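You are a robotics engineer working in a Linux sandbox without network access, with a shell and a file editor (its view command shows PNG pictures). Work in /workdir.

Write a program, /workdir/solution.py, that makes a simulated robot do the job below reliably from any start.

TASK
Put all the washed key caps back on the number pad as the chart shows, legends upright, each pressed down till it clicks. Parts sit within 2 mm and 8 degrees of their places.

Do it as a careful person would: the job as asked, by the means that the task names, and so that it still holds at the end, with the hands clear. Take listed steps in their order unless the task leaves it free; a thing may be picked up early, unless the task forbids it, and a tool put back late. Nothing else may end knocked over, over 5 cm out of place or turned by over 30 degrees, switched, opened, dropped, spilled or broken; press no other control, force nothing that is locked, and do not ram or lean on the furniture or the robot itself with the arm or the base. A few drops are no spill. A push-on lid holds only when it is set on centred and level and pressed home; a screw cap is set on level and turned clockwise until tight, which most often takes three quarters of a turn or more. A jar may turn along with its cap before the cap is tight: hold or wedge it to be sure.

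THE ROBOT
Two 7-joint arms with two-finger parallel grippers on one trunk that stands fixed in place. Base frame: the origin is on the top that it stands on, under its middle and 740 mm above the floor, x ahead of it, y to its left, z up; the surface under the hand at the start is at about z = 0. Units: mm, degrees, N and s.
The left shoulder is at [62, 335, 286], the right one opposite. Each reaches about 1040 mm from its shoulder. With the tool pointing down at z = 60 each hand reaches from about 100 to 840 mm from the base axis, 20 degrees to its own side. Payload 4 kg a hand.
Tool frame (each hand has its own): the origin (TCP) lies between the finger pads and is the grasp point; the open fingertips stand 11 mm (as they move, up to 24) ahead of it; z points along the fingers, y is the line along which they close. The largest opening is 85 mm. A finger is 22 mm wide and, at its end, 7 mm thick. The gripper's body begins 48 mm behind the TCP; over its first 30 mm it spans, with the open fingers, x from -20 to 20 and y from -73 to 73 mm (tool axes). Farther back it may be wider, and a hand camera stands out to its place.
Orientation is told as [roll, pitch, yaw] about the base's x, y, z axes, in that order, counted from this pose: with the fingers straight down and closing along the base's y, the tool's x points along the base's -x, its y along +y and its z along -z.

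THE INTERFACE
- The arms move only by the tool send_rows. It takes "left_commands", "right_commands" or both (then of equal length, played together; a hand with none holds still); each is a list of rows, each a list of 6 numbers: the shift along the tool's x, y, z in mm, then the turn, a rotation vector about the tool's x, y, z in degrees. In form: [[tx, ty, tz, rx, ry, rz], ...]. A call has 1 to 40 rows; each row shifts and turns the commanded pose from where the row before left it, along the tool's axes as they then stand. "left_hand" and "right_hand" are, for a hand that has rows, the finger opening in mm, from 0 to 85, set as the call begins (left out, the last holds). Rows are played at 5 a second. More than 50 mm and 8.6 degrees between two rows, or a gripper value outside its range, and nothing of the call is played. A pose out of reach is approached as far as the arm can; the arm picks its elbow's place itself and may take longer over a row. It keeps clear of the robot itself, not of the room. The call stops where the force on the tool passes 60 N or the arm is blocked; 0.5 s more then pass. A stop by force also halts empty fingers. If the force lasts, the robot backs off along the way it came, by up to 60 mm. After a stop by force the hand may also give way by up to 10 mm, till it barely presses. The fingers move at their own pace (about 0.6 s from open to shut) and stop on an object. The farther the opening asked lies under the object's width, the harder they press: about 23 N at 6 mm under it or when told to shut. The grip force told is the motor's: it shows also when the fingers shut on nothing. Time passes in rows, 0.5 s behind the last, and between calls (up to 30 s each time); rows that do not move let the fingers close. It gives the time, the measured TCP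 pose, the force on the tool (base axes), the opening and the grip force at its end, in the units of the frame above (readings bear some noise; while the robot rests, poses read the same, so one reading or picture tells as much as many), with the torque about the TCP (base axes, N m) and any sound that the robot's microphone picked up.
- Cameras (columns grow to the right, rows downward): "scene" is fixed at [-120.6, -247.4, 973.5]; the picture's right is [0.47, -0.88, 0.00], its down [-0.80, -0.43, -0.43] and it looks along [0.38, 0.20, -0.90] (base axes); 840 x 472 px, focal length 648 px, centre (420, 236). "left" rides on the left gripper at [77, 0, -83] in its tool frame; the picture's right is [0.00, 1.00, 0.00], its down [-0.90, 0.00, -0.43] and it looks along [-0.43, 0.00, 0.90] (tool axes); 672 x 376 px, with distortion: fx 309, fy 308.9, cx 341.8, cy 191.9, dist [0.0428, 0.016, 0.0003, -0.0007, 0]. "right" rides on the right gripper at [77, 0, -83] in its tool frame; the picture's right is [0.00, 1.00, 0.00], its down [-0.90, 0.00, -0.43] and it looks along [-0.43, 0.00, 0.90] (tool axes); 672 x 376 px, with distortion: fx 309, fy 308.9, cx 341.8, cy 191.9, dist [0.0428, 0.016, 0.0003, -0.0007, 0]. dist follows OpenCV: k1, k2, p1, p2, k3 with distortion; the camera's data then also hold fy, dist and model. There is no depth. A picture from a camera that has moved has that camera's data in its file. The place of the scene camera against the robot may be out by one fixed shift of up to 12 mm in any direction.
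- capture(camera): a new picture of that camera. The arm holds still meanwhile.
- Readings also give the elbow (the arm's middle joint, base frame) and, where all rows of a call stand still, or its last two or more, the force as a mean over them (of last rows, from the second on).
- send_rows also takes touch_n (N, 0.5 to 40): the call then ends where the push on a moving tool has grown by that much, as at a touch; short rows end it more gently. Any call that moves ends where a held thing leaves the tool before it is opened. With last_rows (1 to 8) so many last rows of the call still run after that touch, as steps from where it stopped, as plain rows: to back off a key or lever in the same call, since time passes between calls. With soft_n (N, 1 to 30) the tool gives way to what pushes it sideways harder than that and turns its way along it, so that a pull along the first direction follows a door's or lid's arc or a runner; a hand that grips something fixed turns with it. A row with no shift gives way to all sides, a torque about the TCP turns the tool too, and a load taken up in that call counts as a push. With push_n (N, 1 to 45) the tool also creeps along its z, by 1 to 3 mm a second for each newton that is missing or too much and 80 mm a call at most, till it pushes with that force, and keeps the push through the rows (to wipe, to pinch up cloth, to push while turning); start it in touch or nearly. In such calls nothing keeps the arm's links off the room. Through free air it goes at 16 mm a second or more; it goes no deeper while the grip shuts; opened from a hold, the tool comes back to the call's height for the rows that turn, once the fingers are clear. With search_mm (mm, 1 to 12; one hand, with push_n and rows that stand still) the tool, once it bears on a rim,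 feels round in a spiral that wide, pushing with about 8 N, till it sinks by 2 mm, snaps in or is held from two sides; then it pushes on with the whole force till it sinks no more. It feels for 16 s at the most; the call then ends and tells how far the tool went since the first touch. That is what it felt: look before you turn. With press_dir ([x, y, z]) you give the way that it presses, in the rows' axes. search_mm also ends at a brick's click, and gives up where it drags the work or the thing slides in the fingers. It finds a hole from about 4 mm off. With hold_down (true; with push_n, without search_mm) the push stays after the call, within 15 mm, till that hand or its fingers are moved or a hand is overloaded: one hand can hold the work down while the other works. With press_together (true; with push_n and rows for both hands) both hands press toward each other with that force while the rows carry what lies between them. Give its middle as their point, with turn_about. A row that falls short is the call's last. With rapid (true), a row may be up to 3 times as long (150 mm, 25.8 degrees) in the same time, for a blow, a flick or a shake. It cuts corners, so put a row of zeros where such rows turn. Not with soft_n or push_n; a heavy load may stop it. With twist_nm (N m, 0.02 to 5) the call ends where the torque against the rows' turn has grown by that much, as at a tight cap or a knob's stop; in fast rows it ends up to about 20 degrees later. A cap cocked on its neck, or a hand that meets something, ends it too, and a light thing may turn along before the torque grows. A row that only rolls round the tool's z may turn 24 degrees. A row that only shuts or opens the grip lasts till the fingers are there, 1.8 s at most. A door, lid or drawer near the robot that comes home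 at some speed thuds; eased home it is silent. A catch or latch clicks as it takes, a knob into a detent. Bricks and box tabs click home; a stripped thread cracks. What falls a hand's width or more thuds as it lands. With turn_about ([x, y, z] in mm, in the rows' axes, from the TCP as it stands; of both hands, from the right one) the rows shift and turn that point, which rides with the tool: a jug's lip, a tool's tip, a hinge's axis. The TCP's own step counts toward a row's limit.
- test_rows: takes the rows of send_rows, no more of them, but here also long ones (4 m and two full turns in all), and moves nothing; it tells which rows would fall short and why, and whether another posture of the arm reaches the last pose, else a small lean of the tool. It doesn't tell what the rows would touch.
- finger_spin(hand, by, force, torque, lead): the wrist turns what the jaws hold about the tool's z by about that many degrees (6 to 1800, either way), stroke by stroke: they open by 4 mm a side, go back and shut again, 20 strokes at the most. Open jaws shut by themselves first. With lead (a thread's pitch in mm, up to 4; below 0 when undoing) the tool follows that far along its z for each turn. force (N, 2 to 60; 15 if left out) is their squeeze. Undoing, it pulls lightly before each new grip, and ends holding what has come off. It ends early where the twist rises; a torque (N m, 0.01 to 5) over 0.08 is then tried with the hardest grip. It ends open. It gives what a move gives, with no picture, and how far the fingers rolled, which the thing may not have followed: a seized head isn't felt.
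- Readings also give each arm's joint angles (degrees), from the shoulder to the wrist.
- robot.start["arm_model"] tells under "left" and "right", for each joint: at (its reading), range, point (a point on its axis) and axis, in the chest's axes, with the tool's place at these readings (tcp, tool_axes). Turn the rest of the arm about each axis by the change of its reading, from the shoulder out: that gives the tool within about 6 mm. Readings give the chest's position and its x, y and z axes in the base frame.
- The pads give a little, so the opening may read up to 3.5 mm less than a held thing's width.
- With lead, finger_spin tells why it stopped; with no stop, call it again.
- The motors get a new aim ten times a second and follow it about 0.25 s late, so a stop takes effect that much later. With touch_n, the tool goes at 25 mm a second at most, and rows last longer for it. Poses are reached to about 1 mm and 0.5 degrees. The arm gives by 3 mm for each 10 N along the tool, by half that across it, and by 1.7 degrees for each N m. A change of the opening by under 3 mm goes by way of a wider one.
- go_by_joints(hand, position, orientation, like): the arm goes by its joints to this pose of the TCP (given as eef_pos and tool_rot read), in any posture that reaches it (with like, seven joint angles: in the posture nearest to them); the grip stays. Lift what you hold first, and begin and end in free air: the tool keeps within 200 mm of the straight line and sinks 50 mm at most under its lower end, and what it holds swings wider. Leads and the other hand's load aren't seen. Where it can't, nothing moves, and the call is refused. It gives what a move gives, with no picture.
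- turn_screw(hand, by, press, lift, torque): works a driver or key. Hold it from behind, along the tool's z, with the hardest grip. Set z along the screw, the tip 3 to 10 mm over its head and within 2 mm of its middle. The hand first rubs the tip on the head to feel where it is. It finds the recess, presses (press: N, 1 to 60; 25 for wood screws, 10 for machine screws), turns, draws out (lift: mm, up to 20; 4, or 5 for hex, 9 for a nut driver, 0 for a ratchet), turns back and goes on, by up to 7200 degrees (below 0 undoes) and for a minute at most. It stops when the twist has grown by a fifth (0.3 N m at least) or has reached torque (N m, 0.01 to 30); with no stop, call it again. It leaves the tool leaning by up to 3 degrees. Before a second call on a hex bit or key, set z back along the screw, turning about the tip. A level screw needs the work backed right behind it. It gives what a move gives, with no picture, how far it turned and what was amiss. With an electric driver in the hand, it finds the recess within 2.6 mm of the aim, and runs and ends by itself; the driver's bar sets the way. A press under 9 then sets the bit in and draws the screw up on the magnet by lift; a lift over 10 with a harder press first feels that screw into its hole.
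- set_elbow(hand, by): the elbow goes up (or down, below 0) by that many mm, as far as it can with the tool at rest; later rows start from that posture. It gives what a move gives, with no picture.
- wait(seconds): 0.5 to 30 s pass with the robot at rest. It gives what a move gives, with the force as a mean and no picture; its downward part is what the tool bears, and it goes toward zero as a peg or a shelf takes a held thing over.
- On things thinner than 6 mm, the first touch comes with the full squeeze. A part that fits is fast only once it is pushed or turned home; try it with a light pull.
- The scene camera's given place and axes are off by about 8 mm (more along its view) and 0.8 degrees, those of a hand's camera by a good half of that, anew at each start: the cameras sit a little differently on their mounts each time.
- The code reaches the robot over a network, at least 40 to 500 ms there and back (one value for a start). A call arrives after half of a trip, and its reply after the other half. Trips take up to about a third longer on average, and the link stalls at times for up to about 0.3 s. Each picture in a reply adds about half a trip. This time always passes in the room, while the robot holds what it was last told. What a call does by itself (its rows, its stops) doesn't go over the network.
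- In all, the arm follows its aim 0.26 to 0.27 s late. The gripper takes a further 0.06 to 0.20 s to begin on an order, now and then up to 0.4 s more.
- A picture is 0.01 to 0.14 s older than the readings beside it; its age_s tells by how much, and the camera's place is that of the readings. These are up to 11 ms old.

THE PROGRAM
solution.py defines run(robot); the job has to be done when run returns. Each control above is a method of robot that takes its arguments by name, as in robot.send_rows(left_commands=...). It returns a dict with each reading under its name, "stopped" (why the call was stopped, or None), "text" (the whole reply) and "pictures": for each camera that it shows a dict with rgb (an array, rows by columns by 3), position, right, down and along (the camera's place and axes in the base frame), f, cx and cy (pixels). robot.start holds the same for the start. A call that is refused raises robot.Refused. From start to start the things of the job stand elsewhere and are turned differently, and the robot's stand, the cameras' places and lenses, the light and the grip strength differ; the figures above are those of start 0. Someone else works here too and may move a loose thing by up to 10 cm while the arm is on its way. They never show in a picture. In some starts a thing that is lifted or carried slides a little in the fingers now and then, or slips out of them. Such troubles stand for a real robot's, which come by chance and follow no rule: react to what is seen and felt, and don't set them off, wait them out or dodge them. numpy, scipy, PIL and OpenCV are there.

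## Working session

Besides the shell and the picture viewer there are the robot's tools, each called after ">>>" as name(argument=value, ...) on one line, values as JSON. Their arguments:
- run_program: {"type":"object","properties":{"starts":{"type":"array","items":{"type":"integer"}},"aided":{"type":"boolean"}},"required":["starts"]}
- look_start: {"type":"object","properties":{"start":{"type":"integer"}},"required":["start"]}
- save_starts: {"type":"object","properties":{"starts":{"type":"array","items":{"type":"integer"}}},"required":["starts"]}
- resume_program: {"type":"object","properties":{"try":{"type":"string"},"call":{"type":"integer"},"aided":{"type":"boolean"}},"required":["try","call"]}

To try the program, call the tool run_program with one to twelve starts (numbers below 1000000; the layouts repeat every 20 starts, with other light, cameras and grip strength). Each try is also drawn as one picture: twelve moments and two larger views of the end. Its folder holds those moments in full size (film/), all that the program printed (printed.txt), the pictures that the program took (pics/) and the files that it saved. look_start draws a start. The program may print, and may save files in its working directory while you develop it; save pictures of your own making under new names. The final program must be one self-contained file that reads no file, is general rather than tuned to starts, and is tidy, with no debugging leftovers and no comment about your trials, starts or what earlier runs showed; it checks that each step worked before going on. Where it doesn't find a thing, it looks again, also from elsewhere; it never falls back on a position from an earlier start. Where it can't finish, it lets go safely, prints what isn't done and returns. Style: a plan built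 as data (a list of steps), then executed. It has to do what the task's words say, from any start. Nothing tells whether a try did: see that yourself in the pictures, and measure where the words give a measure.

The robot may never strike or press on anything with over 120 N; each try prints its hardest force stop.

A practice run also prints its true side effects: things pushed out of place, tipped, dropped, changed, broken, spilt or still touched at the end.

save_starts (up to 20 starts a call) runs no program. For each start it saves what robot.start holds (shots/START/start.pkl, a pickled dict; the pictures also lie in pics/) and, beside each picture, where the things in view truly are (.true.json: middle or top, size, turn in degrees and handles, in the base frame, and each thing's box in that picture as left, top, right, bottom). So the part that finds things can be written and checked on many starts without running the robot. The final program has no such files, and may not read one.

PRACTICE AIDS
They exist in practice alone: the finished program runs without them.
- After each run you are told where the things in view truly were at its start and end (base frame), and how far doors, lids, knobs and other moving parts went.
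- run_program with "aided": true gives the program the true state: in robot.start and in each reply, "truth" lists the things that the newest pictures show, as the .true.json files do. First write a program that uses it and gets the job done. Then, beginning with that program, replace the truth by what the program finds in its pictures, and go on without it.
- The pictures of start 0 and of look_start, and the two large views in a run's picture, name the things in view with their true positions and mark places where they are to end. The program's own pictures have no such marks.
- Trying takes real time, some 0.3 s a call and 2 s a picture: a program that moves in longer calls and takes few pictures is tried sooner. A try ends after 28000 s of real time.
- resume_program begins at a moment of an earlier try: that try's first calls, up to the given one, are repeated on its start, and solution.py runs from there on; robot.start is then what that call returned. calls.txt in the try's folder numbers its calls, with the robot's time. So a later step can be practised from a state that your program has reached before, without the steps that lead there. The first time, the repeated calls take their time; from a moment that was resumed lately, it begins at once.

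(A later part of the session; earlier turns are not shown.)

```bash
cd /workdir && cat parts/80_job.py
```

```text
# ---------------------------------------------------------------- the job

# yaw towards the arm's own side, lean, and how far ahead of the TCP the pad lies
CALIBRATION_VIEWS = [(20, 0, 100), (20, 22, 75), (110, 0, 65), (110, 25, 80),
                     (200, 0, 65), (200, -20, 75), (265, 20, 75), (265, 0, 65)]
# where the stem is tried, along the tool's x and y, when it lands on the rim
NUDGES = [(0, 0), (0, 0), (1.1, 0), (-1.1, 0), (0, 1.1), (0, -1.1)]
MOST_ROUNDS = 7


@dataclass(eq=False)
class Errand:
    """The work on one place where a cap may lie."""
    place: np.ndarray
    thorough: bool = False
    cap: Cap = None
    neighbours: list = field(default_factory=list)
    grip: Grip = None
    looks: int = 0


class Job:
    """The steps. Each raises Trouble if it didn't work, and may give further steps, to be taken next."""

    def __init__(self, robot):
        self.robot = robot
        self.arms = [Arm(robot, "left"), Arm(robot, "right")]
        self.active = None
        self.room = Room(self.arms)
        self.pad = Pad(pose(position=(330, 0, RIM_HEIGHT)))
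        self.mats, self.spots = [], np.zeros((0, 3))
        self.errands, self.vain, self.survey_eyes = [], [], []
        self.blocked = []       # tool poses in which the fingers didn't get their cap
        self.progress = []      # how many caps were on at each survey

    # ---- getting about

    def park(self, arm):
        self.travel(arm, tool_down([320, arm.outward * 600, 330], arm.outward * 90))
        arm.note_spine()

    def use(self, arm):
        """Only one arm works at a time; the other waits at its parking place."""
        if self.active not in (None, arm):
            self.park(self.active)
        self.active = arm

    def get_clear(self, arm):
        """Lifts the elbow, and the hand into free air, if they are below."""
        arm.raise_elbow()
        heights = np.arange(0, 150, 10)
        free = self.room.ease(arm, shifted(arm.aim, np.outer(heights, arm.up)), arm.gap) > -3
        if free.any() and not free[0]:
            arm.rise(heights[free.argmax()] + 3)

    def travel(self, arm, goal, opening=None):
        """Goes through free air. The fingers close before the way and open after it."""
        self.get_clear(arm)
        if opening is not None and opening < arm.opening:
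            arm.grip(opening)
        for tool in self.room.route(arm, goal):
            arm.swing(tool)
        if opening is not None and opening > arm.opening:
            arm.grip(opening)

    def reach_cost(self, arm, place):
        """Grows for a change of arms, for a long reach, and for one across the front of the robot's stand."""
        far = np.linalg.norm(place[:2] - arm.kinematics.shoulder[:2])
        across = -arm.outward * place[1] - place[0]
        return 3 * (arm is not self.active) + max(far - 560, 0) / 50 + max(across + 40, 0) / 20

    def able_arms(self):
        """The arms that can be sent to look: a loaded one, or else those with known cameras."""
        return [arm for arm in self.arms if arm.load] or [arm for arm in self.arms if arm.calibrated] or self.arms

    def look_at(self, target, distance, others=(), facing=None):
        """A picture of the target, from another side than the other pictures and, if given, from that side."""
        options = []
        for arm in self.able_arms():
            tools, cost = self.room.viewpoints(arm, target, distance)
            sights = (tools @ arm.mount)[:, :3, 3] - target
            for view in others:
                cost += np.maximum(45 - angle_between(sights, view.eye - target), 0) / 5
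            if facing is not None:
                cost += np.maximum(angle_between(sights, facing) - 30, 0) / 5
            cost += arm.joint_ways(tools).max(1) / 120 + self.reach_cost(arm, target)
            options += [(value, arm, tool) for value, tool in zip(cost, tools)]
        for _, arm, tool in sorted(options, key=lambda option: option[0])[:8]:
            try:
                self.use(arm)
                self.travel(arm, tool, None if arm.load else 85)
                return arm.look()
            except Trouble as trouble:
                print(f"Trying another view: {trouble}.")
        raise Trouble("no camera gets a view")

    # ---- learning the table

    def draw_back(self):
        """Lifts both hands over the charts, as far as they reach, and takes them to their parking places."""
        for arm in self.arms:
            arm.follow(between(arm.aim, shifted(arm.aim, max(340 - arm.aim[2, 3], 0) * Z)))
            arm.note_spine()
        for arm in sorted(self.arms, key=lambda arm: -arm.aim[1, 3] * arm.outward):
            self.park(arm)

    def pad_guesses(self):
        """Places where the pad may be, each looked for when it is asked for."""
        if any(arm.calibrated for arm in self.arms):
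            yield self.pad.pose
        yield self.pad.spot(View(self.robot.capture(camera="scene")["pictures"]["scene"]), 280)[1]
        for aside in (0, 150, -150, 300, -300):
            yield self.pad.spot(self.look_at(self.pad.centre + aside * Y, 260), 280)[1]

    def find_pad(self):
        for guess in self.pad_guesses():
            pad = Pad(guess, self.pad.seated)
            try:
                close = self.look_at(pad.centre, 190)
            except Trouble:
                continue
            errors = [0] if self.active.calibrated else CAMERA_ERRORS
            score, pad.pose = max((pad.spot(close.advanced(by), 70) for by in errors), key=lambda found: found[0])
            if pad.track([close]) if self.active.calibrated else score > 0.3:
                self.pad = pad
                return
        raise Trouble("the pad is not to be found")

    def prepare(self, arm):
        """Plans the steps that make an arm ready; after three failures the job goes on without that arm."""
        arm.tries += 1
        return [(self.find_pad,), (self.feel_level, arm), (self.calibrate, arm)] if arm.tries <= 3 else None

    def feel_level(self, arm):
        """Touches the rims with the shut fingers, to learn how high the arm reads them."""
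        self.use(arm)
        self.room.chart_line = self.pad.centre[0] + 110
        self.room.add_floor(box(self.pad.pose, (-150, -100, -1), (150, 60, 1)), 55)
        tool = tool_down(self.pad.centre + tip_ahead(0) * Z, arm.outward * 20)
        self.travel(arm, shifted(tool, LOOK_HEIGHT * Z), 0)
        error = arm.lower(shifted(tool, -8 * Z), 14, 1, force=2.5) - 8
        arm.rise(LOOK_HEIGHT + 20, opening=85)
        if abs(error) > 7:
            raise Trouble("the fingers don't meet the pad where it was seen")
        arm.set_level(error)

    def calibrate(self, arm):
        """Finds the hand camera's true place from pictures of the pad taken all round it."""
        self.use(arm)
        views = []
        for yaw, lean, ahead in CALIBRATION_VIEWS:
            spin = turn(Z, arm.outward * (yaw - 12 * (arm.tries - 1))) @ TOOL_DOWN @ turn(Y, -lean)
            tools = pose(spin, self.pad.centre - np.array([(10, 0, ahead + more) for more in (0, 20, 40)]) @ spin.T)
            for tool in tools[self.room.ease(arm, tools, 85) > 0][:1]:
                self.travel(arm, tool, 85)
                views.append(arm.look())
        if len(views) < 4:
            raise Trouble(f"the {arm.side} camera gets too few views of the pad")
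        self.pad.pose, arm.correction, arm.glow = calibrate_camera(views, self.pad)
        arm.calibrated = True

    def overview(self):
        """Pictures of all the table from above; later ones take in more of it, from other places."""
        more = 40 * min(len(self.progress), 3)
        cells = grid(np.arange(50 - more / 2, 531 + more / 2, 40), np.arange(-420 - more, 421 + more, 40), (0,))
        cells = cells + self.pad.centre[1] * Y
        stops = self.room.overview(self.able_arms(), cells, self.survey_eyes, 14 + more // 20)
        views = []
        while stops:
            costs = [1000 * (arm is not self.active) + arm.joint_ways(tool[None])[0] @ [3, 2, 0, 2, 1, 1, 0.5]
                     for arm, tool in stops]
            arm, tool = stops.pop(int(np.argmin(costs)))
            try:
                self.use(arm)
                self.travel(arm, tool, 85)
                views.append(arm.look().behind(thing.corners() for thing in self.room.stand))
            except Trouble as trouble:
                print(f"Leaving out a view: {trouble}.")
        if len(views) < 6:
            raise Trouble("the cameras get too few views of the table")
        self.survey_eyes += [view.eye for view in views]
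        return views

    def survey(self):
        """Maps the table, and plans an errand to every place where a cap may lie; those left over get a second turn."""
        if not any(arm.calibrated for arm in self.arms):
            raise Trouble("neither hand's camera is ready")
        views = self.overview()
        self.mats, self.spots = find_mats(views)
        known = self.room.floor & bool(self.progress)
        self.room.set_floor(without_specks(known | find_floor(views, [self.pad.body(), *self.mats])))
        places = find_blobs(views, self.pad.body())
        free = standing_free(self.room.floor, places)
        tried = np.array([sum(np.linalg.norm(place - other) < 12 for other in self.vain) for place in places])
        doubt = 2 * (free < 0.5) + (free < 0.85) + tried
        order = np.lexsort((np.where(doubt, 0, -self.active.outward * places[:, 1]), doubt))
        errands = [Errand(places[i], thorough=bool(self.progress)) for i in order
                   if doubt[i] <= len(self.progress) and free[i] > 0.15]
        self.errands = []
        self.progress.append(len(self.pad.seated))
        return self.take_on(errands) * 2 + [(self.check_pad,), (self.go_on,)]

    def take_on(self, errands):
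        self.errands += errands
        return [(self.examine, errand) for errand in errands]

    # ---- one cap

    def surfaces(self, place):
        """The heights on which a cap may rest near the place."""
        mat = min([mat.aside(place) for mat in self.mats], default=np.inf)
        pad = self.pad.body().aside(place)
        out = [0] * bool(min(mat, pad) > -12)
        out += [MAT_HEIGHT, MAT_HEIGHT - SKIRT - CAP_TOP] * bool(mat < 20)
        return out + [RIM_HEIGHT - 7, RIM_HEIGHT - 2.5, RIM_HEIGHT, RIM_HEIGHT + SEATED + CAP_TOP] * bool(pad < 10)

    def missing_shapes(self):
        """The shapes of the loose caps. Till its legend is read, a tall cap counts as a wide one that is turned."""
        return [SHAPES[name] for name in sorted({KEYS[name].shape.replace("tall", "wide") for name in self.pad.free})]

    def best_loose(self, guesses):
        """The likeliest of the guesses that can be a loose cap."""
        loose = [cap for cap in guesses if not self.pad.clashes(cap)]
        return max(loose, key=lambda cap: cap.score, default=Cap(SHAPES["square"], np.eye(4)))

    def identify(self, errand):
        """Looks at the errand's place from up to four sides, till a cap is plain. Also gives the pictures."""
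        place, surfaces, shapes = errand.place, self.surfaces(errand.place), self.missing_shapes()
        views, facing = [self.look_at(place, 150)], None
        for count in (2, 3, 4):
            views.append(self.look_at(place, 150, views, facing))
            cap = self.best_loose(cap_guesses(views, place, shapes, surfaces))
            if count == 3 and not cap.name and cap.share < 0.58 and (errand.thorough or cap.score > 4):
                guesses = leaning_guesses(views, [*place[:2], np.mean(surfaces) + 11], shapes)
                cap = max(cap, self.best_loose(guesses), key=lambda guess: guess.score + 1.5 * (guess is cap))
            if (cap.name and cap.sure) or cap.score < (count - 3 if errand.thorough else count):
                break
            if cap.likely:
                place, facing = cap.centre, cap.pose[:3, 2] if tilt_of(cap.pose) < 120 else None
        return settled(cap, surfaces), views

    def blocked_at(self, cap):
        return [tool for tool in self.blocked if cap.box().distance(tool[:3, 3]) < 28]

    def neighbours(self, errand, views):
        """The caps that the pictures show close to the errand's own; all round it, if a grip has failed there."""
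        own, found = errand.cap.box(), []
        places = [other.place for other in self.errands if other is not errand and 8 < own.distance(other.place) < 45]
        if self.blocked_at(errand.cap):
            places += list(errand.place + turn(Z, np.arange(0, 360, 60)) @ (23 * X))
        for place in places:
            guesses = cap_guesses(views, place, self.missing_shapes(), self.surfaces(place))
            cap = self.best_loose([guess for guess in guesses if own.distance(guess.centre) > 4])
            if cap.likely and all(other.box().distance(cap.centre) > 0 or other.score < cap.score for other in found):
                found = [other for other in found if other.box().distance(cap.centre) > 0] + [cap]
        return found

    def examine(self, errand):
        """Finds the cap at the errand's place and its neighbours, and plans what to do with it."""
        errand.looks += 1
        if errand not in self.errands or errand.looks > 9 or not self.pad.free:
            return None
        cap, views = self.identify(errand)
        if not cap.sure or not (cap.name or standing_free(self.room.floor, cap.centre) > 0.5):
            self.vain.append(errand.place)
            self.errands.remove(errand)
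            return None
        errand.cap, errand.place = cap, cap.centre
        if cap.name and self.pad.bears(cap):
            return [(self.reach_seat, errand), (self.press, errand)]
        self.room.add_floor(cap.box(), 18)
        errand.neighbours = self.neighbours(errand, views)
        errand.grip = self.choose_grip(errand)
        later = self.take_on([Errand(other.centre, thorough=True) for other in errand.neighbours if other.sure
                              and all(other.box().distance(known.place) > 8 for known in self.errands)])
        if errand.grip is None:
            print(f"There is no room yet to grip the cap {cap.name or 'at hand'}.")
            return later
        if errand.grip.straight:
            return [(self.pick, errand), (self.insert, errand), (self.press, errand), *later]
        return [(self.pick, errand), (self.lay, errand), (self.examine, errand), *later]

    def clutter(self, errand):
        """Boxes for all low things but the errand's own cap."""
        places = [other.place for other in self.errands if errand.cap.box().distance(other.place) >= 45]
        return [*self.pad.boxes(), *self.mats, *(cap.box() for cap in errand.neighbours),
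                *(box(pose(position=place), (-14, -14, -13), (14, 14, 6)) for place in places)]

    def choose_grip(self, errand):
        """The best grip, if any; one that suits the seat if it can be, and clear of furniture however high.

        After every second failure on this cap, the next kind of grip comes first.
        """
        cap, boxes, blocked = errand.cap, self.clutter(errand), self.blocked_at(errand.cap)

        def cost(grip):
            tool = cap.pose @ grip.hold
            again = sum(turn_between(tool, other) < 25 for other in blocked)
            spin = grip.arm.joint_ways(tool[None]).max()
            return grip.cost + self.reach_cost(grip.arm, cap.centre) + spin / 200 + 6 * again

        kinds = deque([(straight_holds, True)] * bool(cap.name))
        kinds += [(holds, upright) for upright in (True, False) for holds in (slanting_holds, stem_holds, rough_holds)]
        kinds.append((pinching_holds, True))
        kinds.rotate(-(len(blocked) // 2))
        for furniture, kind in itertools.product((FURNITURE, 55, 25), kinds):
            grips = list(find_grips(self.room, self.pad, cap, *kind, boxes, furniture))
            if grips:
                return min(grips, key=cost)
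        return None

    def approach(self, errand, opening=None):
        """Takes the hand to where its way down to the errand's cap begins; gives the pose at the end of that way."""
        grip, tool = errand.grip, errand.cap.pose @ errand.grip.hold
        self.use(grip.arm)
        self.travel(grip.arm, shifted(tool, grip.hover * grip.up), opening)
        grip.arm.up = grip.up
        return tool

    def pick(self, errand):
        grip, arm = errand.grip, errand.grip.arm
        tool = self.approach(errand, grip.opening)
        if grip.hover > LOOK_HEIGHT and arm.sink(grip.hover - LOOK_HEIGHT, 3, 5):
            self.blocked.append(tool)
            raise Trouble("the hand met something on its way down")
        errand.cap = cap = find_again(arm.look(), errand.cap, tool[:3, 2])
        tool = cap.pose @ grip.hold
        if arm.lower(tool, 10, 2) > 1.5:
            self.blocked.append(tool)
            raise Trouble("the fingers met something on their way down")
        arm.grip(0)
        if not (grip.width if grip.straight else min(grip.width, 2 * SKIRT_HALF)) - 4.5 < arm.gap < grip.width + 1.5:
            arm.grip(grip.opening)
            self.blocked.append(tool)
            raise Trouble("the fingers didn't close on the cap")
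        held = cap.moved(inverse(arm.tool))
        arm.load = held.moved(pose(position=-held.centre[1] * Y))
        self.errands = [other for other in self.errands if other is errand or cap.box().distance(other.place) > 8]
        self.blocked = [other for other in self.blocked if cap.box().distance(other[:3, 3]) >= 28]
        arm.rise(grip.hover)
        self.check_hold(arm)

    def check_hold(self, arm):
        if not arm.holding:
            raise Trouble("the cap slipped out of the fingers")

    def see_load(self, arm):
        """Measures how the cap sits in the fingers; gives the picture."""
        view = arm.look()
        self.check_hold(arm)
        between_pads = view.uncovered().behind(apply(arm.tool, finger_pads(arm.gap)))
        arm.load = find_in_hand(between_pads, arm.tool, arm.load.moved(arm.tool)).moved(inverse(arm.tool))
        return view.behind([arm.load.moved(arm.tool).corners(1.2)])

    def lay(self, errand):
        """Lays the held cap on a mat, as upright as the hold allows."""
        arm, opening = errand.grip.arm, errand.grip.opening
        boxes = self.clutter(errand)
        others = [errand.cap.centre] + [other.place for other in self.errands if other is not errand]
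        spots = self.free_spots(others)
        for tool, hover in itertools.islice(find_layings(self.room, arm, spots, opening, boxes), 10):
            try:
                self.travel(arm, shifted(tool, hover * Z))
                break
            except Trouble:
                self.check_hold(arm)
        else:
            raise Trouble("there is no place to lay the cap")
        self.check_hold(arm)
        arm.lower(shifted(tool, -4 * Z), 14, 1.2, force=2.5)
        self.check_hold(arm)
        errand.place = arm.load.moved(arm.tool).centre
        self.let_go(arm, opening)
        arm.rise(hover)

    def free_spots(self, taken):
        """The places on the mats that are good to lay a cap on, the best first."""
        inside = np.array([-min(mat.aside(spot) for mat in self.mats) for spot in self.spots])
        apart = np.linalg.norm(self.spots[:, None, :2] - np.array(taken)[:, :2], axis=-1).min(1)
        return self.spots[np.argsort(-np.minimum(inside, 40) - np.minimum(apart, 60))[:8]]

    def let_go(self, arm, opening):
        arm.grip(opening)
        arm.load = None

    def hover_over_seat(self, arm):
        """Holds the cap over its seat; gives a picture from there."""
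        self.travel(arm, over_seat(self.pad, arm.load, SEAT_HOVER))
        return self.see_load(arm)

    def insert(self, errand):
        """Sets the held cap's stem into its seat, as deep as the caps beside it let the fingers go, and lets go."""
        arm = errand.grip.arm
        view = self.hover_over_seat(arm)
        for nudge in NUDGES:
            if not self.pad.track([view]):
                self.find_pad()
                self.hover_over_seat(arm)
            tool = over_seat(self.pad, arm.load) @ pose(position=[*nudge, 0])
            spare = apply(tool, finger_points(arm.gap))[:, 2].min() - (self.pad.centre[2] + SEATED + CAP_TOP)
            if lean_of(tool) > 15 or (spare < LEAST_DEPTH and self.pad.seated):
                raise Trouble("the cap sits badly in the fingers")
            depth = np.clip(spare + 0.3, 3, 5)
            reached = depth - arm.lower(shifted(tool, -depth * Z), depth + 4, 1)
            self.check_hold(arm)
            if reached > LEAST_DEPTH:
                self.let_go(arm, arm.gap + 4.5)
                errand.place = self.pad.cap(errand.cap.name).centre
                arm.rise(14)
                return
            arm.move(shifted(tool, SEAT_HOVER * Z))
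            if reached < -4:
                raise Trouble("something lies over the seat")
            if -3 < reached < -0.8:     # the stem met the rim early, so the cap has slid down the fingers
                arm.load = arm.load.moved(pose(position=-reached * Z))
            view = self.see_load(arm)
        raise Trouble("the stem doesn't go into its seat")

    def reach_seat(self, errand):
        """Takes the empty hand over a cap that lies in its own seat already."""
        arm = self.active
        place = self.pad.cap(errand.cap.name).centre + (CAP_TOP + tip_ahead(0) + 40) * Z
        tools = tool_down(place, np.arange(0, 360, 90) + yaw_of(self.pad.pose))
        self.travel(arm, tools[self.room.ease(arm, tools, 0).argmax()], 0)

    def press(self, errand):
        """Presses the cap with the shut fingers till it clicks, or is felt to be home."""
        arm, name = self.active, errand.cap.name
        level = turned_towards(arm.aim, arm.aim[:3, 2], -Z, arm.aim[:3, 3])
        tool = pose(level[:3, :3], self.pad.cap(name).centre + (CAP_TOP + tip_ahead(0)) * Z)
        arm.move(shifted(tool, 11 * Z), opening=0)
        home = False
        if arm.sink(15, 3, 1.5) and arm.tool[2, 3] - tool[2, 3] < 5:
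            for force in (14, 22):
                home = home or arm.clicked or (arm.sink(4 + force / 2, force, 1) and arm.clicked)
            home = home or -2 < arm.tool[2, 3] - tool[2, 3] < 0.6
        arm.move(shifted(tool, 45 * Z))
        if not home:
            raise Trouble(f"the cap {name} doesn't click")
        self.pad.seated.append(name)
        self.errands.remove(errand)
        print(f"{name} is on.")

    # ---- checking and recovering

    def check_pad(self, second=False):
        """Looks the pad over, and plans errands to the seats that don't look as they should, and a second check.

        A cap that still looks wrong then, when stray ones have been cleared away, no longer counts as seated.
        """
        views, wrong = [], []
        for _ in range(2):
            views.append(self.look_at(self.pad.centre + 8 * Z, 165, views))
            if not self.pad.track(views[-1:]):
                self.find_pad()
                views[-1] = self.active.look()
            unlike = {name for name, right in self.pad.check(views[-1:]).items() if not right}
            wrong.append(unlike | self.pad.littered(views[-1]))
        amiss = sorted(wrong[0] & wrong[1] or wrong[0] | wrong[1])
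        if not amiss:
            return None
        print("These seats don't look right: " + ", ".join(amiss))
        self.pad.seated = [name for name in self.pad.seated if not (second and name in wrong[0] & wrong[1])]
        errands = [Errand(self.pad.cap(name, 8).centre, thorough=True) for name in amiss]
        return self.take_on(errands) + [(self.check_pad, True)] * (not second)

    def go_on(self):
        """Ends a round: plans another while caps are missing and there is hope."""
        stuck = self.progress[-3:].count(len(self.pad.seated)) == 3
        return [(self.survey,)] if self.pad.free and not stuck and len(self.progress) < MOST_ROUNDS else None

    def recover(self, action, errand):
        """The steps that follow when one of an errand's steps has failed."""
        arm = self.active
        again = [(self.examine, errand)] if errand.looks < 5 else []
        if arm.load and arm.holding:
            fallbacks = {self.lay: (self.put_back, errand), self.put_back: (self.set_down,)}
            return [fallbacks.get(action, (self.lay, errand)), *[(self.check_pad,)] * (action == self.insert), *again]
        if arm.load:
            arm.load = None
            return [(self.check_pad,), *again]
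        return again

    def put_back(self, errand):
        """Puts the held cap back where it was taken from."""
        grip, arm = errand.grip, errand.grip.arm
        arm.lower(self.approach(errand), 14, 1.2, force=2.5)
        self.let_go(arm, grip.opening)
        arm.rise(grip.hover)

    def set_down(self):
        """Lets go of whatever is still held, on what lies below."""
        for arm in self.arms:
            if arm.holding:
                arm.sink(arm.tip_height, 2.5, 3)
                self.let_go(arm, arm.gap + 9)

    def withdraw(self):
        """Takes the working hand away from the pad."""
        self.use(None)


def execute(job, plan):
    """Takes the steps in turn. A failed one is tried again, or the work on its errand or arm is planned anew."""
    plan, failures = deque(plan), 0
    while plan:
        action, *subjects = step = plan.popleft()
        try:
            further = action(*subjects) or []
        except (Trouble, job.robot.Refused, ValueError, cv2.error) as trouble:
            print(f"Trouble in the step {action.__name__}: {trouble}.")
            subject = subjects[0] if subjects else None
            if isinstance(subject, (Errand, Arm)):
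                while plan and subject in plan[0]:
                    plan.popleft()
                further = job.recover(action, subject) if isinstance(subject, Errand) else [(job.prepare, subject)]
            else:
                failures += 1
                if failures > 5:
                    return
                further = [step]
        plan.extendleft(reversed(further))


def run(robot):
    job = Job(robot)
    plan = [(job.draw_back,), *((job.prepare, arm) for arm in job.arms), (job.survey,)]
    execute(job, plan)
    execute(job, [(job.set_down,), (job.withdraw,)])
    print("Not on the pad: " + ", ".join(job.pad.free) if job.pad.free else "All caps are on the pad.")
```

```bash
cd /workdir && cat parts/70_room.py parts/75_grip.py; cut -c1-150 parts/95_data.py | head -50
```

```text
# ---------------------------------------------------------------- the room

LOW_THINGS = 27     # no mat, loose cap or seated cap stands higher
FURNITURE = 100     # whatever else is on the table is taken to be this high,
CHART_LEVELS = np.arange(0, 290, 20)    # but for the charts, which lean back behind the pad
CHART_SLOPE = 1.43
BERTH = 28          # the map may miss this much of a thing that is as grey as the table
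LOOK_HEIGHT = 50    # how far over its grip the hand takes a last look


class Room:
    """What the hands must keep clear of."""

    def __init__(self, arms):
        self.arms = arms
        self.stand = [Post(np.zeros(2), 50, 72), box(np.eye(4), (-90, -24, 70), (79, 24, 98)),
                      box(np.eye(4), (-15, -25, 0), (35, 25, 900)),
                      *(Post(arm.kinematics.shoulder[:2], 55, 350) for arm in arms)]
        self.chart_line = 350.0
        self.set_floor(np.zeros(CELLS.shape[:2], bool))

    def set_floor(self, floor):
        """Takes the cells that are known to bear low things at most. A chart is what hides all the floor behind it."""
        self.floor = floor
        hidden = ~np.logical_or.accumulate(floor[::-1])[::-1] & (CELLS[..., 0] > self.chart_line)
        chart = cv2.dilate(np.cumsum(hidden, 0) * CELL * CHART_SLOPE, np.ones((1, 11))) * ~floor
        self.aside = np.dstack([depth_inside(floor), *(depth_inside(chart <= level) for level in CHART_LEVELS)])
        own = np.any([thing.distance(at_height(CELLS, 0)) < 25 for thing in self.stand], 0)
        self.berth = np.maximum(depth_inside(floor | own | (chart > 0)) - BERTH, 0)

    def add_floor(self, thing, margin):
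        patch = thing.distance(at_height(CELLS, thing.pose[2, 3])) < margin
        self.set_floor(without_specks(self.floor | patch))

    def distance(self, points, boxes=(), furniture=FURNITURE):
        """From the points to the furniture, the robot's own stand and the given boxes."""
        over = np.maximum(points[..., 2:] - [furniture, *(CHART_LEVELS + 25)], 0)
        out = np.hypot(cell_values(self.aside, points), over).min(-1)
        low, high = points.reshape(-1, 3).min(0), points.reshape(-1, 3).max(0)
        for thing in [*self.stand, *boxes]:
            corners = thing.corners()
            if np.all(corners.min(0) < high + 70) and np.all(corners.max(0) > low - 70):
                out = np.minimum(out, thing.distance(points))
        return out

    def in_sight(self, eyes, targets):
        """Whether the robot's stand leaves the lines of sight free."""
        free = True
        for share in np.linspace(0, 0.9, 10):
            points = eyes + share * (targets - eyes)
            free = free & np.all([thing.distance(points) > 8 for thing in self.stand], 0)
        return free

    def finger_room(self, tools, gap, boxes, furniture):
        points = apply(tools, finger_points(gap))
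        return np.minimum(self.distance(points, boxes, furniture), points[..., 2]).min(-1)

    def arm_room(self, arm, joints, gap, ground, boxes=(), furniture=FURNITURE):
        """The room that is left round the hand and the forearm."""
        tools, elbow, wrist = arm.kinematics.place(joints)
        balls = hand_balls(gap)
        forearm = wrist[:, None] + np.linspace(0.2, 1, 5)[:, None] * (elbow - wrist)[:, None]
        points = np.concatenate([apply(tools, balls[:, :3]), forearm], 1)
        room = np.minimum(self.distance(points, boxes, furniture), points[..., 2] - ground)
        for other in self.arms:
            if other is not arm:
                room = np.minimum(room, np.linalg.norm(points[:, :, None] - other.spine, axis=-1).min(-1) - 60)
        return (room - np.concatenate([balls[:, 3], [48] * 5])).min(1)

    def air(self, arm, joints, gap):
        """For postures on the way: above 0 where the hand and what it holds are clear of everything."""
        ends = grid((-14, 14), (-gap / 2 - 7, gap / 2 + 7), (tip_ahead(gap),))
        ends = np.vstack([ends, arm.load.corners()]) if arm.load else ends
        balls = np.vstack([np.insert(ends, 3, 6, 1), hand_balls(gap)])
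        points = apply(arm.kinematics.place(joints)[0], balls[:, :3])
        berth = np.hypot(cell_values(self.berth, points), np.maximum(points[..., 2] - FURNITURE, 0)) - balls[:, 3]
        ends = points[:, :len(ends)]
        return np.min([self.arm_room(arm, joints, gap, LOW_THINGS) - 4, self.distance(ends).min(1) - 6, berth.min(1),
                       ends[..., 2].min(1) - LOW_THINGS - (8 if arm.load else 18)], 0)

    def ease(self, arm, tools, gap):
        """For poses in free air: above 0 where the arm takes them readily."""
        joints, margin = arm.kinematics.solve(tools)
        able = margin > 0
        if able.any():
            margin[able] = np.minimum(margin[able], self.air(arm, joints[able], gap))
        return margin

    def descent(self, arm, tools, gap, boxes, furniture, ups=Z):
        """For poses low down: the room left on the way down to them, and how far above free air begins."""
        room = np.inf
        for height in (0, LOOK_HEIGHT / 2, LOOK_HEIGHT):
            joints, margin = arm.kinematics.solve(shifted(tools, height * ups))
            room = np.minimum(np.minimum(room, margin), self.arm_room(arm, joints, gap, 0, boxes, furniture))
        heights = LOOK_HEIGHT + np.array([0, 25, 55, 90])
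        free = np.array([self.ease(arm, shifted(tools, height * ups), gap) > 0 for height in heights])
        return np.where(free.any(0), room, -1), heights[free.argmax(0)]

    def route(self, arm, goal):
        """Tool poses that lead to the goal through free air, when the arm goes by its joints."""
        start, end = arm.joints, arm.kinematics.solve(goal[None])[0][0]
        ends = np.array([arm.aim[:3, 3], goal[:3, 3]])
        tight = self.air(arm, np.array([start, end]), arm.gap)

        def free(a, b):
            count = int(np.abs((b - a) * [2, 2, 2, 2, 1, 1, 0.6]).max() / 5) + 3
            joints = np.linspace(a, b, count)
            tcp = arm.kinematics.place(joints)[0][:, :3, 3]
            astray = np.linalg.norm(tcp - np.linspace(tcp[0], tcp[-1], count), axis=1).max()
            sinks = min(tcp[0, 2], tcp[-1, 2]) - tcp[:, 2].min()
            least = np.minimum(tight + 0.1 * np.linalg.norm(tcp[:, None] - ends, axis=-1), 0).min(1) - 2
            return astray < 170 and sinks < 40 and np.all(self.air(arm, joints, arm.gap) > least)

        if free(start, end):
            return [goal]
        tools = np.array([arm.aim, *self.stopovers(arm, goal), goal])
        joints = np.vstack([start, arm.kinematics.solve(tools[1:])[0]])
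        lengths = np.linalg.norm((joints[:, None] - joints) * [2, 2, 2, 2, 1, 1, 0.6], axis=-1)
        costs = lengths + 40 + bool(arm.load) * np.maximum(tools[:, 2, 3] - 110, 0)
        ways, reached, tries = [(0, 0, (0,))], set(), 0
        while ways and tries < 800:
            _, cost, way = heapq.heappop(ways)
            here = way[-1]
            tries += here not in reached
            if here in reached or (here and not free(joints[way[-2]], joints[here])):
                continue
            if here == len(tools) - 1:
                return tools[list(way[1:])]
            reached.add(here)
            for there, total in enumerate(cost + costs[here]):
                to_go = 1.3 * lengths[there, -1] + 40 * (there < len(tools) - 1)
                heapq.heappush(ways, (total + to_go, total, (*way, there)))
        raise Trouble(f"the {arm.side} arm finds no free way")

    def stopovers(self, arm, goal):
        """Tool poses by which a way to the goal may lead, among them those by which the arm came."""
        ends = np.array([arm.aim[:3, 3], goal[:3, 3]])
        places = np.vstack([grid((230, 300, 360), range(-440, 441, 110), (110, 200, 330)),
                            ends + 50 * Z, ends + 120 * Z, ends.mean(0) + 70 * Z])
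        spins = [arm.aim[:3, :3], goal[:3, :3], *(turn(Z, np.arange(0, 360, 45)) @ TOOL_DOWN)]
        tools = np.array([*pose(np.array(spins), places[:, None]).reshape(-1, 4, 4), *arm.trail])
        return tools[self.ease(arm, tools, arm.gap) > 1]

    def viewpoints(self, arm, target, distance):
        """Tool poses from which the hand's camera sees the target, and a cost for each."""
        yaw, lean, slant, far = grid(range(0, 360, 15), (-15, 0, 15, 30), (14, 26), (1, 1.25, 1.6)).T
        spin = turn(Z, yaw) @ TOOL_DOWN @ turn(Y, -lean)
        in_tool = arm.mount[:3, 3] + (distance * far)[:, None] * (turn(Y, -slant) @ Z)
        tools = pose(spin, target - np.einsum("nij,nj->ni", spin, in_tool))
        ease = self.ease(arm, tools, arm.gap if arm.load else 85)
        eyes = (tools @ arm.mount)[:, :3, 3]
        screened = self.distance(eyes + 0.7 * (target - eyes)) < 5
        good = (ease > 2) & self.in_sight(eyes, target)
        cost = np.abs(lean) / 15 + 8 * (far - 1) + np.abs(slant - 26) / 24 + np.maximum(12 - ease, 0) / 6 + 4 * screened
        return tools[good], cost[good]

    def overview(self, arms, cells, earlier, count):
        """Arms and tool poses that between them show each of the cells several times.

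        The cameras keep away from the earlier places.
        """
        x, y, yaw, lean = grid(range(160, 461, 60), range(-560, 481, 65), range(0, 360, 30), (-15, 0, 15)).T
        tools = pose(turn(Z, yaw) @ TOOL_DOWN @ turn(Y, -lean), np.column_stack([x, y, 175 + 0 * x]))
        options, cameras = [], []
        for arm in arms:
            easy = tools[(self.ease(arm, tools, 85) > 8) & (len(arms) == 1 or y * arm.outward > -150)]
            options += [(arm, tool) for tool in easy]
            cameras.append(easy @ arm.mount)
        cameras = np.concatenate(cameras)
        eyes = cameras[:, None, :3, 3]
        across, down, along = np.moveaxis(apply(inverse(cameras), cells), -1, 0)
        shows = (np.abs(across) < along) & (np.abs(down + 0.06 * along) < 0.5 * along)
        shows &= (angle_between(eyes - cells, Z) < 49) & self.in_sight(eyes, cells)
        fresh = np.all(np.linalg.norm(eyes - np.reshape(earlier, (-1, 3)), axis=-1) > 20, 1)
        worth, chosen = np.ones(len(cells)), []
        for _ in range(count):
            best = (shows @ worth * (0.5 + 0.5 * fresh)).argmax()
            chosen.append(options[best])
            worth[shows[best]] *= 0.45
            shows[np.linalg.norm(eyes - eyes[best], axis=-1)[:, 0] < 70] = False
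        return chosen


# ---------------------------------------------------------------- the grips

MOST_LEAN = 62
LEAST_AREA = 25     # what a finger pad must cover of a cap, in square mm
SEAT_HOVER = 23     # how high over its seat a stem waits while the camera looks
LEAST_DEPTH = 1.5   # a stem that is this far in drops into its seat when it is let go


@dataclass
class Grip:
    arm: Arm
    hold: np.ndarray    # the tool's pose in the cap's frame
    width: float
    opening: float
    up: np.ndarray      # the direction from which the hand comes
    hover: float        # how far away in that direction free air begins
    straight: bool      # whether the cap can go to its seat this way
    cost: float


def slanted_tips(height):
    """Fingertip poses that point at a cap's y axis from all round, near that height."""
    lean, x, z = grid(np.arange(-180, 180, 7.5), range(-8, 9, 2), range(-6, 7, 2)).T
    return pose(TOOL_DOWN @ turn(Y, lean), np.outer(x, X) + np.outer(z + height, Z))


def covered(tips, half, low, high):
    """For fingertip poses: the area that a finger pad covers of a rectangle in the plane of x and z."""
    points = apply(inverse(tips), grid(np.arange(0.5 - half, half), (0,), np.arange(low + 0.5, high)))
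    return np.sum((np.abs(points[..., 0]) < 11) & (points[..., 2] < 0), 1)


def straight_holds(cap):
    """Holds on the top of a cap's sides, which let it go into its seat: widths, fingertip poses and costs."""
    slide, depth = grid((0, -3, 3, -6, 6), (4.5, 3.5)).T
    tips = pose(TOOL_DOWN, np.outer(slide, X) + np.outer(CAP_TOP - depth, Z))
    for quarter in range(4):
        yield 2 * cap.shape.half[1 - quarter % 2], pose(turn(Z, 90 * quarter)) @ tips, np.abs(slide) / 2.5 - 2 * depth


def slanting_holds(cap):
    """Holds on a cap's sides from any direction."""
    tips = slanted_tips(2)
    area = covered(tips, SKIRT_HALF, SKIRT, CAP_TOP)
    firm = area >= LEAST_AREA
    for quarter in range(4):
        yield 2 * cap.shape.half[1 - quarter % 2], pose(turn(Z, 90 * quarter)) @ tips[firm], 150 / area[firm]


def stem_holds(cap):
    """Holds on the stem, for a cap that lies between other things."""
    tips = slanted_tips(-8)
    for quarter in range(4):
        clear = covered(tips, cap.shape.half[quarter % 2] + 1, SKIRT - 1, CAP_TOP) == 0
        area = clear * covered(tips, STEM_HALF, -CAP_TOP, SKIRT)
        firm = area >= LEAST_AREA
        yield 2 * STEM_HALF, pose(turn(Z, 90 * quarter)) @ tips[firm], 150 / area[firm]


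def rough_holds(cap):
    """Holds across a cap's edges, for a cap that the hand can get at from one side only."""
    lean, slide, depth = grid(range(-60, 61, 10), (0, -3, 3, -6, 6), (6, 3, 1)).T
    tips = pose(TOOL_DOWN @ turn(Y, lean)) @ pose(position=np.outer(slide, X) + np.outer(depth, Z))
    for yaw in range(0, 360, 15):
        level = pose(cap.pose[:3, :3].T @ turn(Z, yaw))
        across = cap.shape.corners @ level[:3, 1]
        middle = pose(position=(across.max() + across.min()) / 2 * Y)
        yield np.ptp(across), level @ middle @ tips, np.abs(slide) / 3 + 6 / depth + np.ptp(across) / 3


def pinching_holds(cap):
    """Holds on the highest part of a cap that has sunk into a gap."""
    slides = np.array([0, -3, 3, -6, 6])
    for yaw, depth in itertools.product(range(0, 360, 15), (8, 6, 4.5, 3)):
        level = pose(cap.pose[:3, :3].T @ turn(Z, yaw))
        points = cap.shape.points @ level[:3, :3]
        bottom = points[:, 2].max() - depth
        part = points[points[:, 2] > bottom]
        middle = (part.max(0) + part.min(0)) * [0.5, 0.5, 0] + bottom * Z
        width = np.ptp(part[:, 1]) + 2 * ROUNDING
        tips = level @ pose(TOOL_DOWN, middle + np.outer(slides, X))
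        if width > 6:
            yield width, tips, np.abs(slides) / 3 + 20 / depth + width / 3


def layings(shape, holds, gap, least=1.2):
    """For each way to rest and each hold: the tool's pose over a surface at the origin, and a cost.

    The fingers stay at least so far above the surface.
    """
    rests = shape.rests[shape.height(shape.rests) < 12]
    rests = pose(rests, np.outer(shape.height(rests), Z))[:, None]
    tools = rests @ holds
    lowest = apply(tools, grid((-11, 11), (-gap / 2 - 7, gap / 2 + 7), (tip_ahead(gap),)))[..., 2].min(-1)
    tilt, lean = tilt_of(rests), lean_of(tools)
    cost = 0.08 * tilt + 20 * (tilt > 150) + (lean / 40) ** 2 + np.maximum(3 - lowest, 0) / 2
    camera_low = tools[..., 2, 0] < -np.sin(np.radians(42))
    return tools, np.where((lowest > least) & (lean < MOST_LEAN + 2 - least) & ~camera_low, cost, np.inf)


def over_seat(pad, held, height=0.0):
    """The tool's pose that holds the cap's stem so high over its seat. A slight slant is left to the seat."""
    tool = pad.cap(held.name, CAP_TOP).pose @ inverse(held.pose)
    stem = apply(pad.pose, SEATS[held.name][None])[0]
    return shifted(turned_towards(tool, tool[:3, 2], -Z, stem, 2.5), height * Z)


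def find_grips(room, pad, cap, kind, upright, boxes, furniture):
    """The grips of one kind on a cap that an arm can take, coming from above or else along its fingers."""
    straight = kind is straight_holds
    for (width, tips, costs), spare in itertools.product(kind(cap), (7, 4)):
        holds = tips @ pose(position=-tip_ahead(width - 2) * Z)
        lean = lean_of(cap.pose @ holds)
        costs = costs + (lean / 40) ** 2 + (spare < 7) + 2 * (width > 20)
        if not straight:
            costs = costs + layings(cap.shape, holds, width + spare)[1].min(0)
        able = (lean < MOST_LEAN) & np.isfinite(costs)
        if not able.any():
            continue
        holds, costs = holds[able], costs[able]
        fingers = np.min([room.finger_room(cap.pose @ holds, width + more, boxes, furniture) for more in (spare, 0)], 0)
        holds, costs = holds[fingers > 0.8], (costs + np.maximum(3 - fingers, 0))[fingers > 0.8]
        tools = cap.pose @ holds
        ups = np.tile(Z, (len(tools), 1)) if upright else -tools[:, :3, 2]
        for arm in room.arms if len(holds) else []:
            left, hovers = room.descent(arm, tools, width + spare, boxes, furniture, ups)
            extra = 0       # for the part of the pad that the fingers will hide, and for the turn on the way there
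            if straight:
                seats = np.array([over_seat(pad, replace(cap, pose=inverse(hold)), SEAT_HOVER) for hold in holds])
                left = np.minimum(left, room.ease(arm, seats, width))
                hidden = np.sum((seats[:, :2, 3] - pad.centre[:2]) * seats[:, :2, 0], 1)
                spin = np.abs(arm.kinematics.solve(seats)[0] - arm.kinematics.solve(tools)[0]).max(1)
                extra = np.maximum(hidden - 10, 0) / 10 + spin / 200
            for hold, up, cost, space, hover in zip(holds, ups, costs + extra, left, hovers):
                if space > 1.5 and arm.calibrated:
                    yield Grip(arm, hold, width, width + spare, up, hover, straight, cost + max(12 - space, 0) / 4)


def find_layings(room, arm, spots, opening, boxes):
    """Tool poses in which the arm can lay its cap on one of the spots, the best first, each with its hover."""
    tools, costs = layings(arm.load.shape, inverse(arm.load.pose)[None], opening, least=-1)
    for tool in tools[np.argsort(costs[:, 0])[:np.isfinite(costs).sum()], 0]:
        spread = (pose(turn(Z, np.arange(0, 360, 15)), spots[:, None]) @ tool).reshape(-1, 4, 4)
        left, hovers = room.descent(arm, spread, opening, boxes, FURNITURE)
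        left = np.minimum(left, 10 * room.finger_room(shifted(spread, 2 * Z), opening, boxes, FURNITURE))
        way = np.linalg.norm(spread[:, :3, 3] - arm.aim[:3, 3], axis=1) + turn_between(arm.aim, spread)
        for i in np.argsort(way / 100 + np.maximum(15 - left, 0) / 3 + np.repeat(np.arange(len(spots)), 24) / 4)[:60]:
            if left[i] > 1:
                yield spread[i], hovers[i]


# The ink of the caps' legends in the order of KEYS: levels 0 to 7, LEGEND_SCALE samples a mm.
LEGEND_INK = """
eNrtXYeW4yoMtQQ4///HDxWKE4PkefFmCuzZZCZzg2lWl7xtq20bIHRvU2RIEfM78uscmh57yO8hBQ+UOmQocv80FMwtIAC9FCimPRGKoBhD/j
zkb2LMLX8e8vBCg6b8KQo0Rdgg8k8ZFnd6oc8UGhOGGJCguYuNoEjQ/O2dXjpo/hEyNsrHFZoBGQ/ypQalrmsPPbTgO2heXFoy6gG4mwP00Gt+
few070QjGUIDL0aIvLiM5cWiVaa1g1intekPwO+0/PwTv/DqI6775PcTgjMCcE4Vzs4DhNNDUj6l+5nJTD5eSB/CqIP8V8KCvOfb//VqCuU3DN
wf0IFHhDkU9bcYT0Y7gp6Ru8BkCUIAGSfdMjSAk2717/RG40RpGX4yWJQPob5Rx9vJYv3hI3neAvMDTyMu4sNC2DNvAl+nj4fN6+RAuTsN1KmL
9CJ1GnwLtQu//dCc0D0n7jS8e6HS71sovLZQ8c0nCj69UBnqW6g81Ji8ZGLDJfWs9qsbInp5JukPPizpMfHtULShRaBC1T1JgoTxdBAaFEl/hC
EdSlnY47FmCY5/xxE0/y0KJKuk9OuALqL8NTd5oS+M9gIU/HjQyz7fCAg8CgKbUk6ek1x+N3ch01gdgkHpaYF4pATlhRsDdQnKMsRzBUKGSfNO
GZei/oJDppVYl99ptwg8GnAgMRDrySLWkAbLkMV8rCcLRLfGucjKvR6U6/9ztL9ywwyP9MkBC4vVrbbaL9KU1chwSkSOZCGwpfSUoEI6cjqynB
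JpjR231R8E2i4YhaYSNFPWGIXLsi2FoBDa9XKv9PvOhkmxrbL1NpMvgvaKfeYtZOolFQLI3ruzxRaADMVkG+4mQVA18yKx5DyeqKoHpCMbi4X+
0+Qiza9Cs7ooJucGpRnnC+dlC8jQ3BVJGvJhP62dh5iQYGR1RlnqSAwd6yVkC1KU0dMA8noFwvBi0W5h2zLoNpaNQ2orr/ZagHUzrLbaat9K0w
yHhnOlpGtpIu6ywqWqhqWZEIlNzFVSMixLhcQCXDCskYLkNEKx4rF5O41eW6m7U7cOAX7DWvAvVHrsVzr1zunKSP3T//z1nafvccNQLxhWWbRx
6pBZZPmcjOK/sqjELgNZ8WyS9CUyGM2x/Pi0UOJcBKYy/EKuRKY2TwI7+zPVqSk0aStfQTwapzVSItTICREM2X360isoieug26bRFnCcFhRNoo
xOocUt+aR+yGVR+pH/7OYcGbZe/vCnhFcA33SRFAJyWFtoUqIK10STB2UyTLzQYlvMAyMqM5xSrkZaTCLTqCAzmeDiAia0sTYiiNMBQOXXtk2N
eTt575PNjgm787Ka5JAXlE2fwbS+pp2V9N2y6cpQgQnyvs8NxfXC1rr2u2mwrwM0+aFGr203LZe8+A3rIdznx4WwsrGGXVukUr5fHo4zwAeADA
d2oJxKxgjfnVZ5yTNbJGAQ4HIOHduqjtBNA4PA2avJvplno7Ase7CVD9qUmNcL0S3pLKvNHYcWvbcWxuTjm5Vo22Sg+KJs4sKUUqi2xeE6qm3x
rU57sxS5nr6a0L2n2rPBdmzFUqW6aA8J0IHpYj3qYs2hZQvUFxus7Xoojbd0KfJdJnIzWtu1NVE77M7IF95jQ+0Cr4EAqrElJHsBSM5j67ZHJu
Tg4/1hORnLuu520B3obegKNSg399v1vgv80KdGdlwAZrS+8ExpwsTgXElQvoWNdcKrUnjotalwlZHBKbTjiTKAU4arMbkgI+bwVuWiQ97W65Fw
PtbDPePjotBzY2NXYHHZ1X6G2IIvDUaaxksbhMakx2s75wh4sMBLGzAv9u2+NJN5QW1ru1dbbbUfQZidMI53cYbj7063IalFPseNekU9UPJE+g
aAbID0uIOAg4RcUI60cTkZkdMoNweU7LrB57qky6MLqpd3QPny4ILy7Mt3plCMe9Oj51A2CpBaxPbfNHEaaLSy+AA4VnfItg8ueVGScaIal7Zr
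LO5UHhcRX6zWLuui389+Eep1X5LeCe+lGO/WTZ8U0IlhHZ+MBWMraBfuh5JrOVwGLBnl4uJkKE6hnOXJmZ5jozH22aGsvgJuFpSPGGunw91EVU
7lJMI2TBqAzhWr0GG3xcfd1vPvibrQN8ue1lqw/TA1OAgtPrjPlaJKNtlEi8Ubb/TqJyqP99OfYvJz6E4Sk8SLaxnBUfzBHjsdK5LKCwwsSsZG
EBu4weNUaPL4mSuNCP5gIprhlbiX8BZop7kbPnGgCDX1xxoJlVD9BZwaM3eJazJSjLYboplqbUcIBfyordbr43Qnmy2jwGp/Xtf0Rskp73Q4Qi
44OVN1hNlOTgmNiaYnKNTkOSszjVkcVGnPYEbOuMctuOm/Qg0nRePxofoDLegekzLZaIkuwjij5Q0t+anCFaYz7EJjrIif3l9rROFC93fLJd35
IOtpmGysdmWFATdjAzqUbm8wG8tkmsZrhlaXW8vh5GTzkEikjvvbF25ym/zuROLRTymUC4aqGZM29XKqM3CkGzZnobaAIzGr9NQCa2EIlY5LfZ
0htEbRogxUoltHIotMijQINWzYwUd+9zXgkoo+yo/RHaOH0R0LfyUY/0rc/i0h/u9VZ2uevGWkKxGSEm0SZxlEUMlwVWRGaTHYcoc6d+gpR8C4
n/UK07Eyj7eznTbxASR0Jxm50//9FoX0+DlQ/7214Srgs9pqV5icnxe6fCAa0Oe4YbUajIPBqKjtgJInkp2WdsUz4HpA6CmOJg6Ka9TtcYEQpl
t6jb+yVy/0YyWpjmqnqRiK5EDhzYhTaVMjtKTG0pwjPgVzTWO7ZQAuR0zREGH7SFylxsk+q2vns3qBDpS45ipVdRa0VO3pXqk7NLSA1iFUHYYB
VVHdJr1qzCvUINiBwonYxjyH1ml13suR5im6rrpWUeqajMpyFceeKvtwId3lT/JNvxuEuaErgUwqnO22SZHtdJkIFUeQlccpPkbTv9ZSIs1sea
6xvrmgjaJcysH3eu38BUvV0+ZD2rkQug7Up4dxYLXtOpHePl2mRzbtu1YJo3PqV2sf73XulkuefZxB/s2ZYVPh58VFNLTaA90QvdVNvoEdy21P
RlcOp0LLK5ZIGjWJskX0DNryUgpfCs/BPyXHpDA3NcO2+gavvR5yYWpGzCsUaoILdv0+PwWDQoFKOozMLgjrhBcodFW5dBACmSbO/un4d/AXQI
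juAgjJF7+gpU/TrEbrgRsGKiZq5BA2vmLSOY72wNr/PDSm3rHXzMVXqvwED+Gg1fXQ+cB004MUocTHiwNn1bs4ko7Vqx5C8KuSpue0kVdLdun8
4Ba0E0OsMyAMPpTqVdGQ3h5aWMKqy14D7xx1hTU4iF3izkTOD/k4DyQIYJvnGbadxZl3D8QJ2aVZlqTOEbQwoa2xuZMNQGWmICqaMsZRyiczOk
CoUDiHljBVVfy2Tv973tWO0dUiP1MepjeDr2qE/wSsrLFf1Yrw7GEXicOSOvoHI+sEl4plIxaA2DACc9wSbdAOHD+rTGRKDs2IVLBVar1TSCqn
82CDRsYGqfITJeFCdIXQFwiiIrOJKXygQrDEOfnBY6l8r5FRSEKFGUpdJ65PT1FITENT4+R1rCCPJiPoTlDWf5Ar4h7so5wKUqBBBiAJIh0UIg
dK5x4Uyj1yzVqae99rLaSY5SEprQsyWC7LSx/iE82sjxNTGxgUVzqukIbVVltttdVWW2211VZbbbXVvk+7XUkl+0e812tYHCO+pJMvtmoh9saw
fWWtNAY8uh85+pWJaM7VheCD6ztSi1NcCCO7vlrlIXTgTwn40mrJj/4Mgf9xkXDbpsR/dJHUXeSWnYdfdZF+T+L2Dy4Sfu4RfroZw31kBW4mK6
16xo0Esgbm4n2rVV2yIe33TaR/nEC8UZSoJXpvDXKSUMnlH/gO4um2bf8k+VTjjLVu0k0+XqgP0NFM4HukbYQgFa04qA3umkkIUiHhtvAJvgi2
ZYP79kSDIQD91dX+x0zuugjUBPfbTld/x6+08NVW+5H8GCgfwkWFUKrEOiQuLgEzzGN/luGl2VJv2Kfp8U8ye4Giv1cT2sZqRgDrCFw5pyLK+l
Ic+KHM3gcc/uEAtWcxYbwUL0+swDCBbttW0gDAhm5FzAMYM+EKbfX2TWhQaDCgKmNQm0AD6vMRAz9PESbT4jiugN1jNKaiTqvV+m3DJf8DlwRU
rQ==
"""
```

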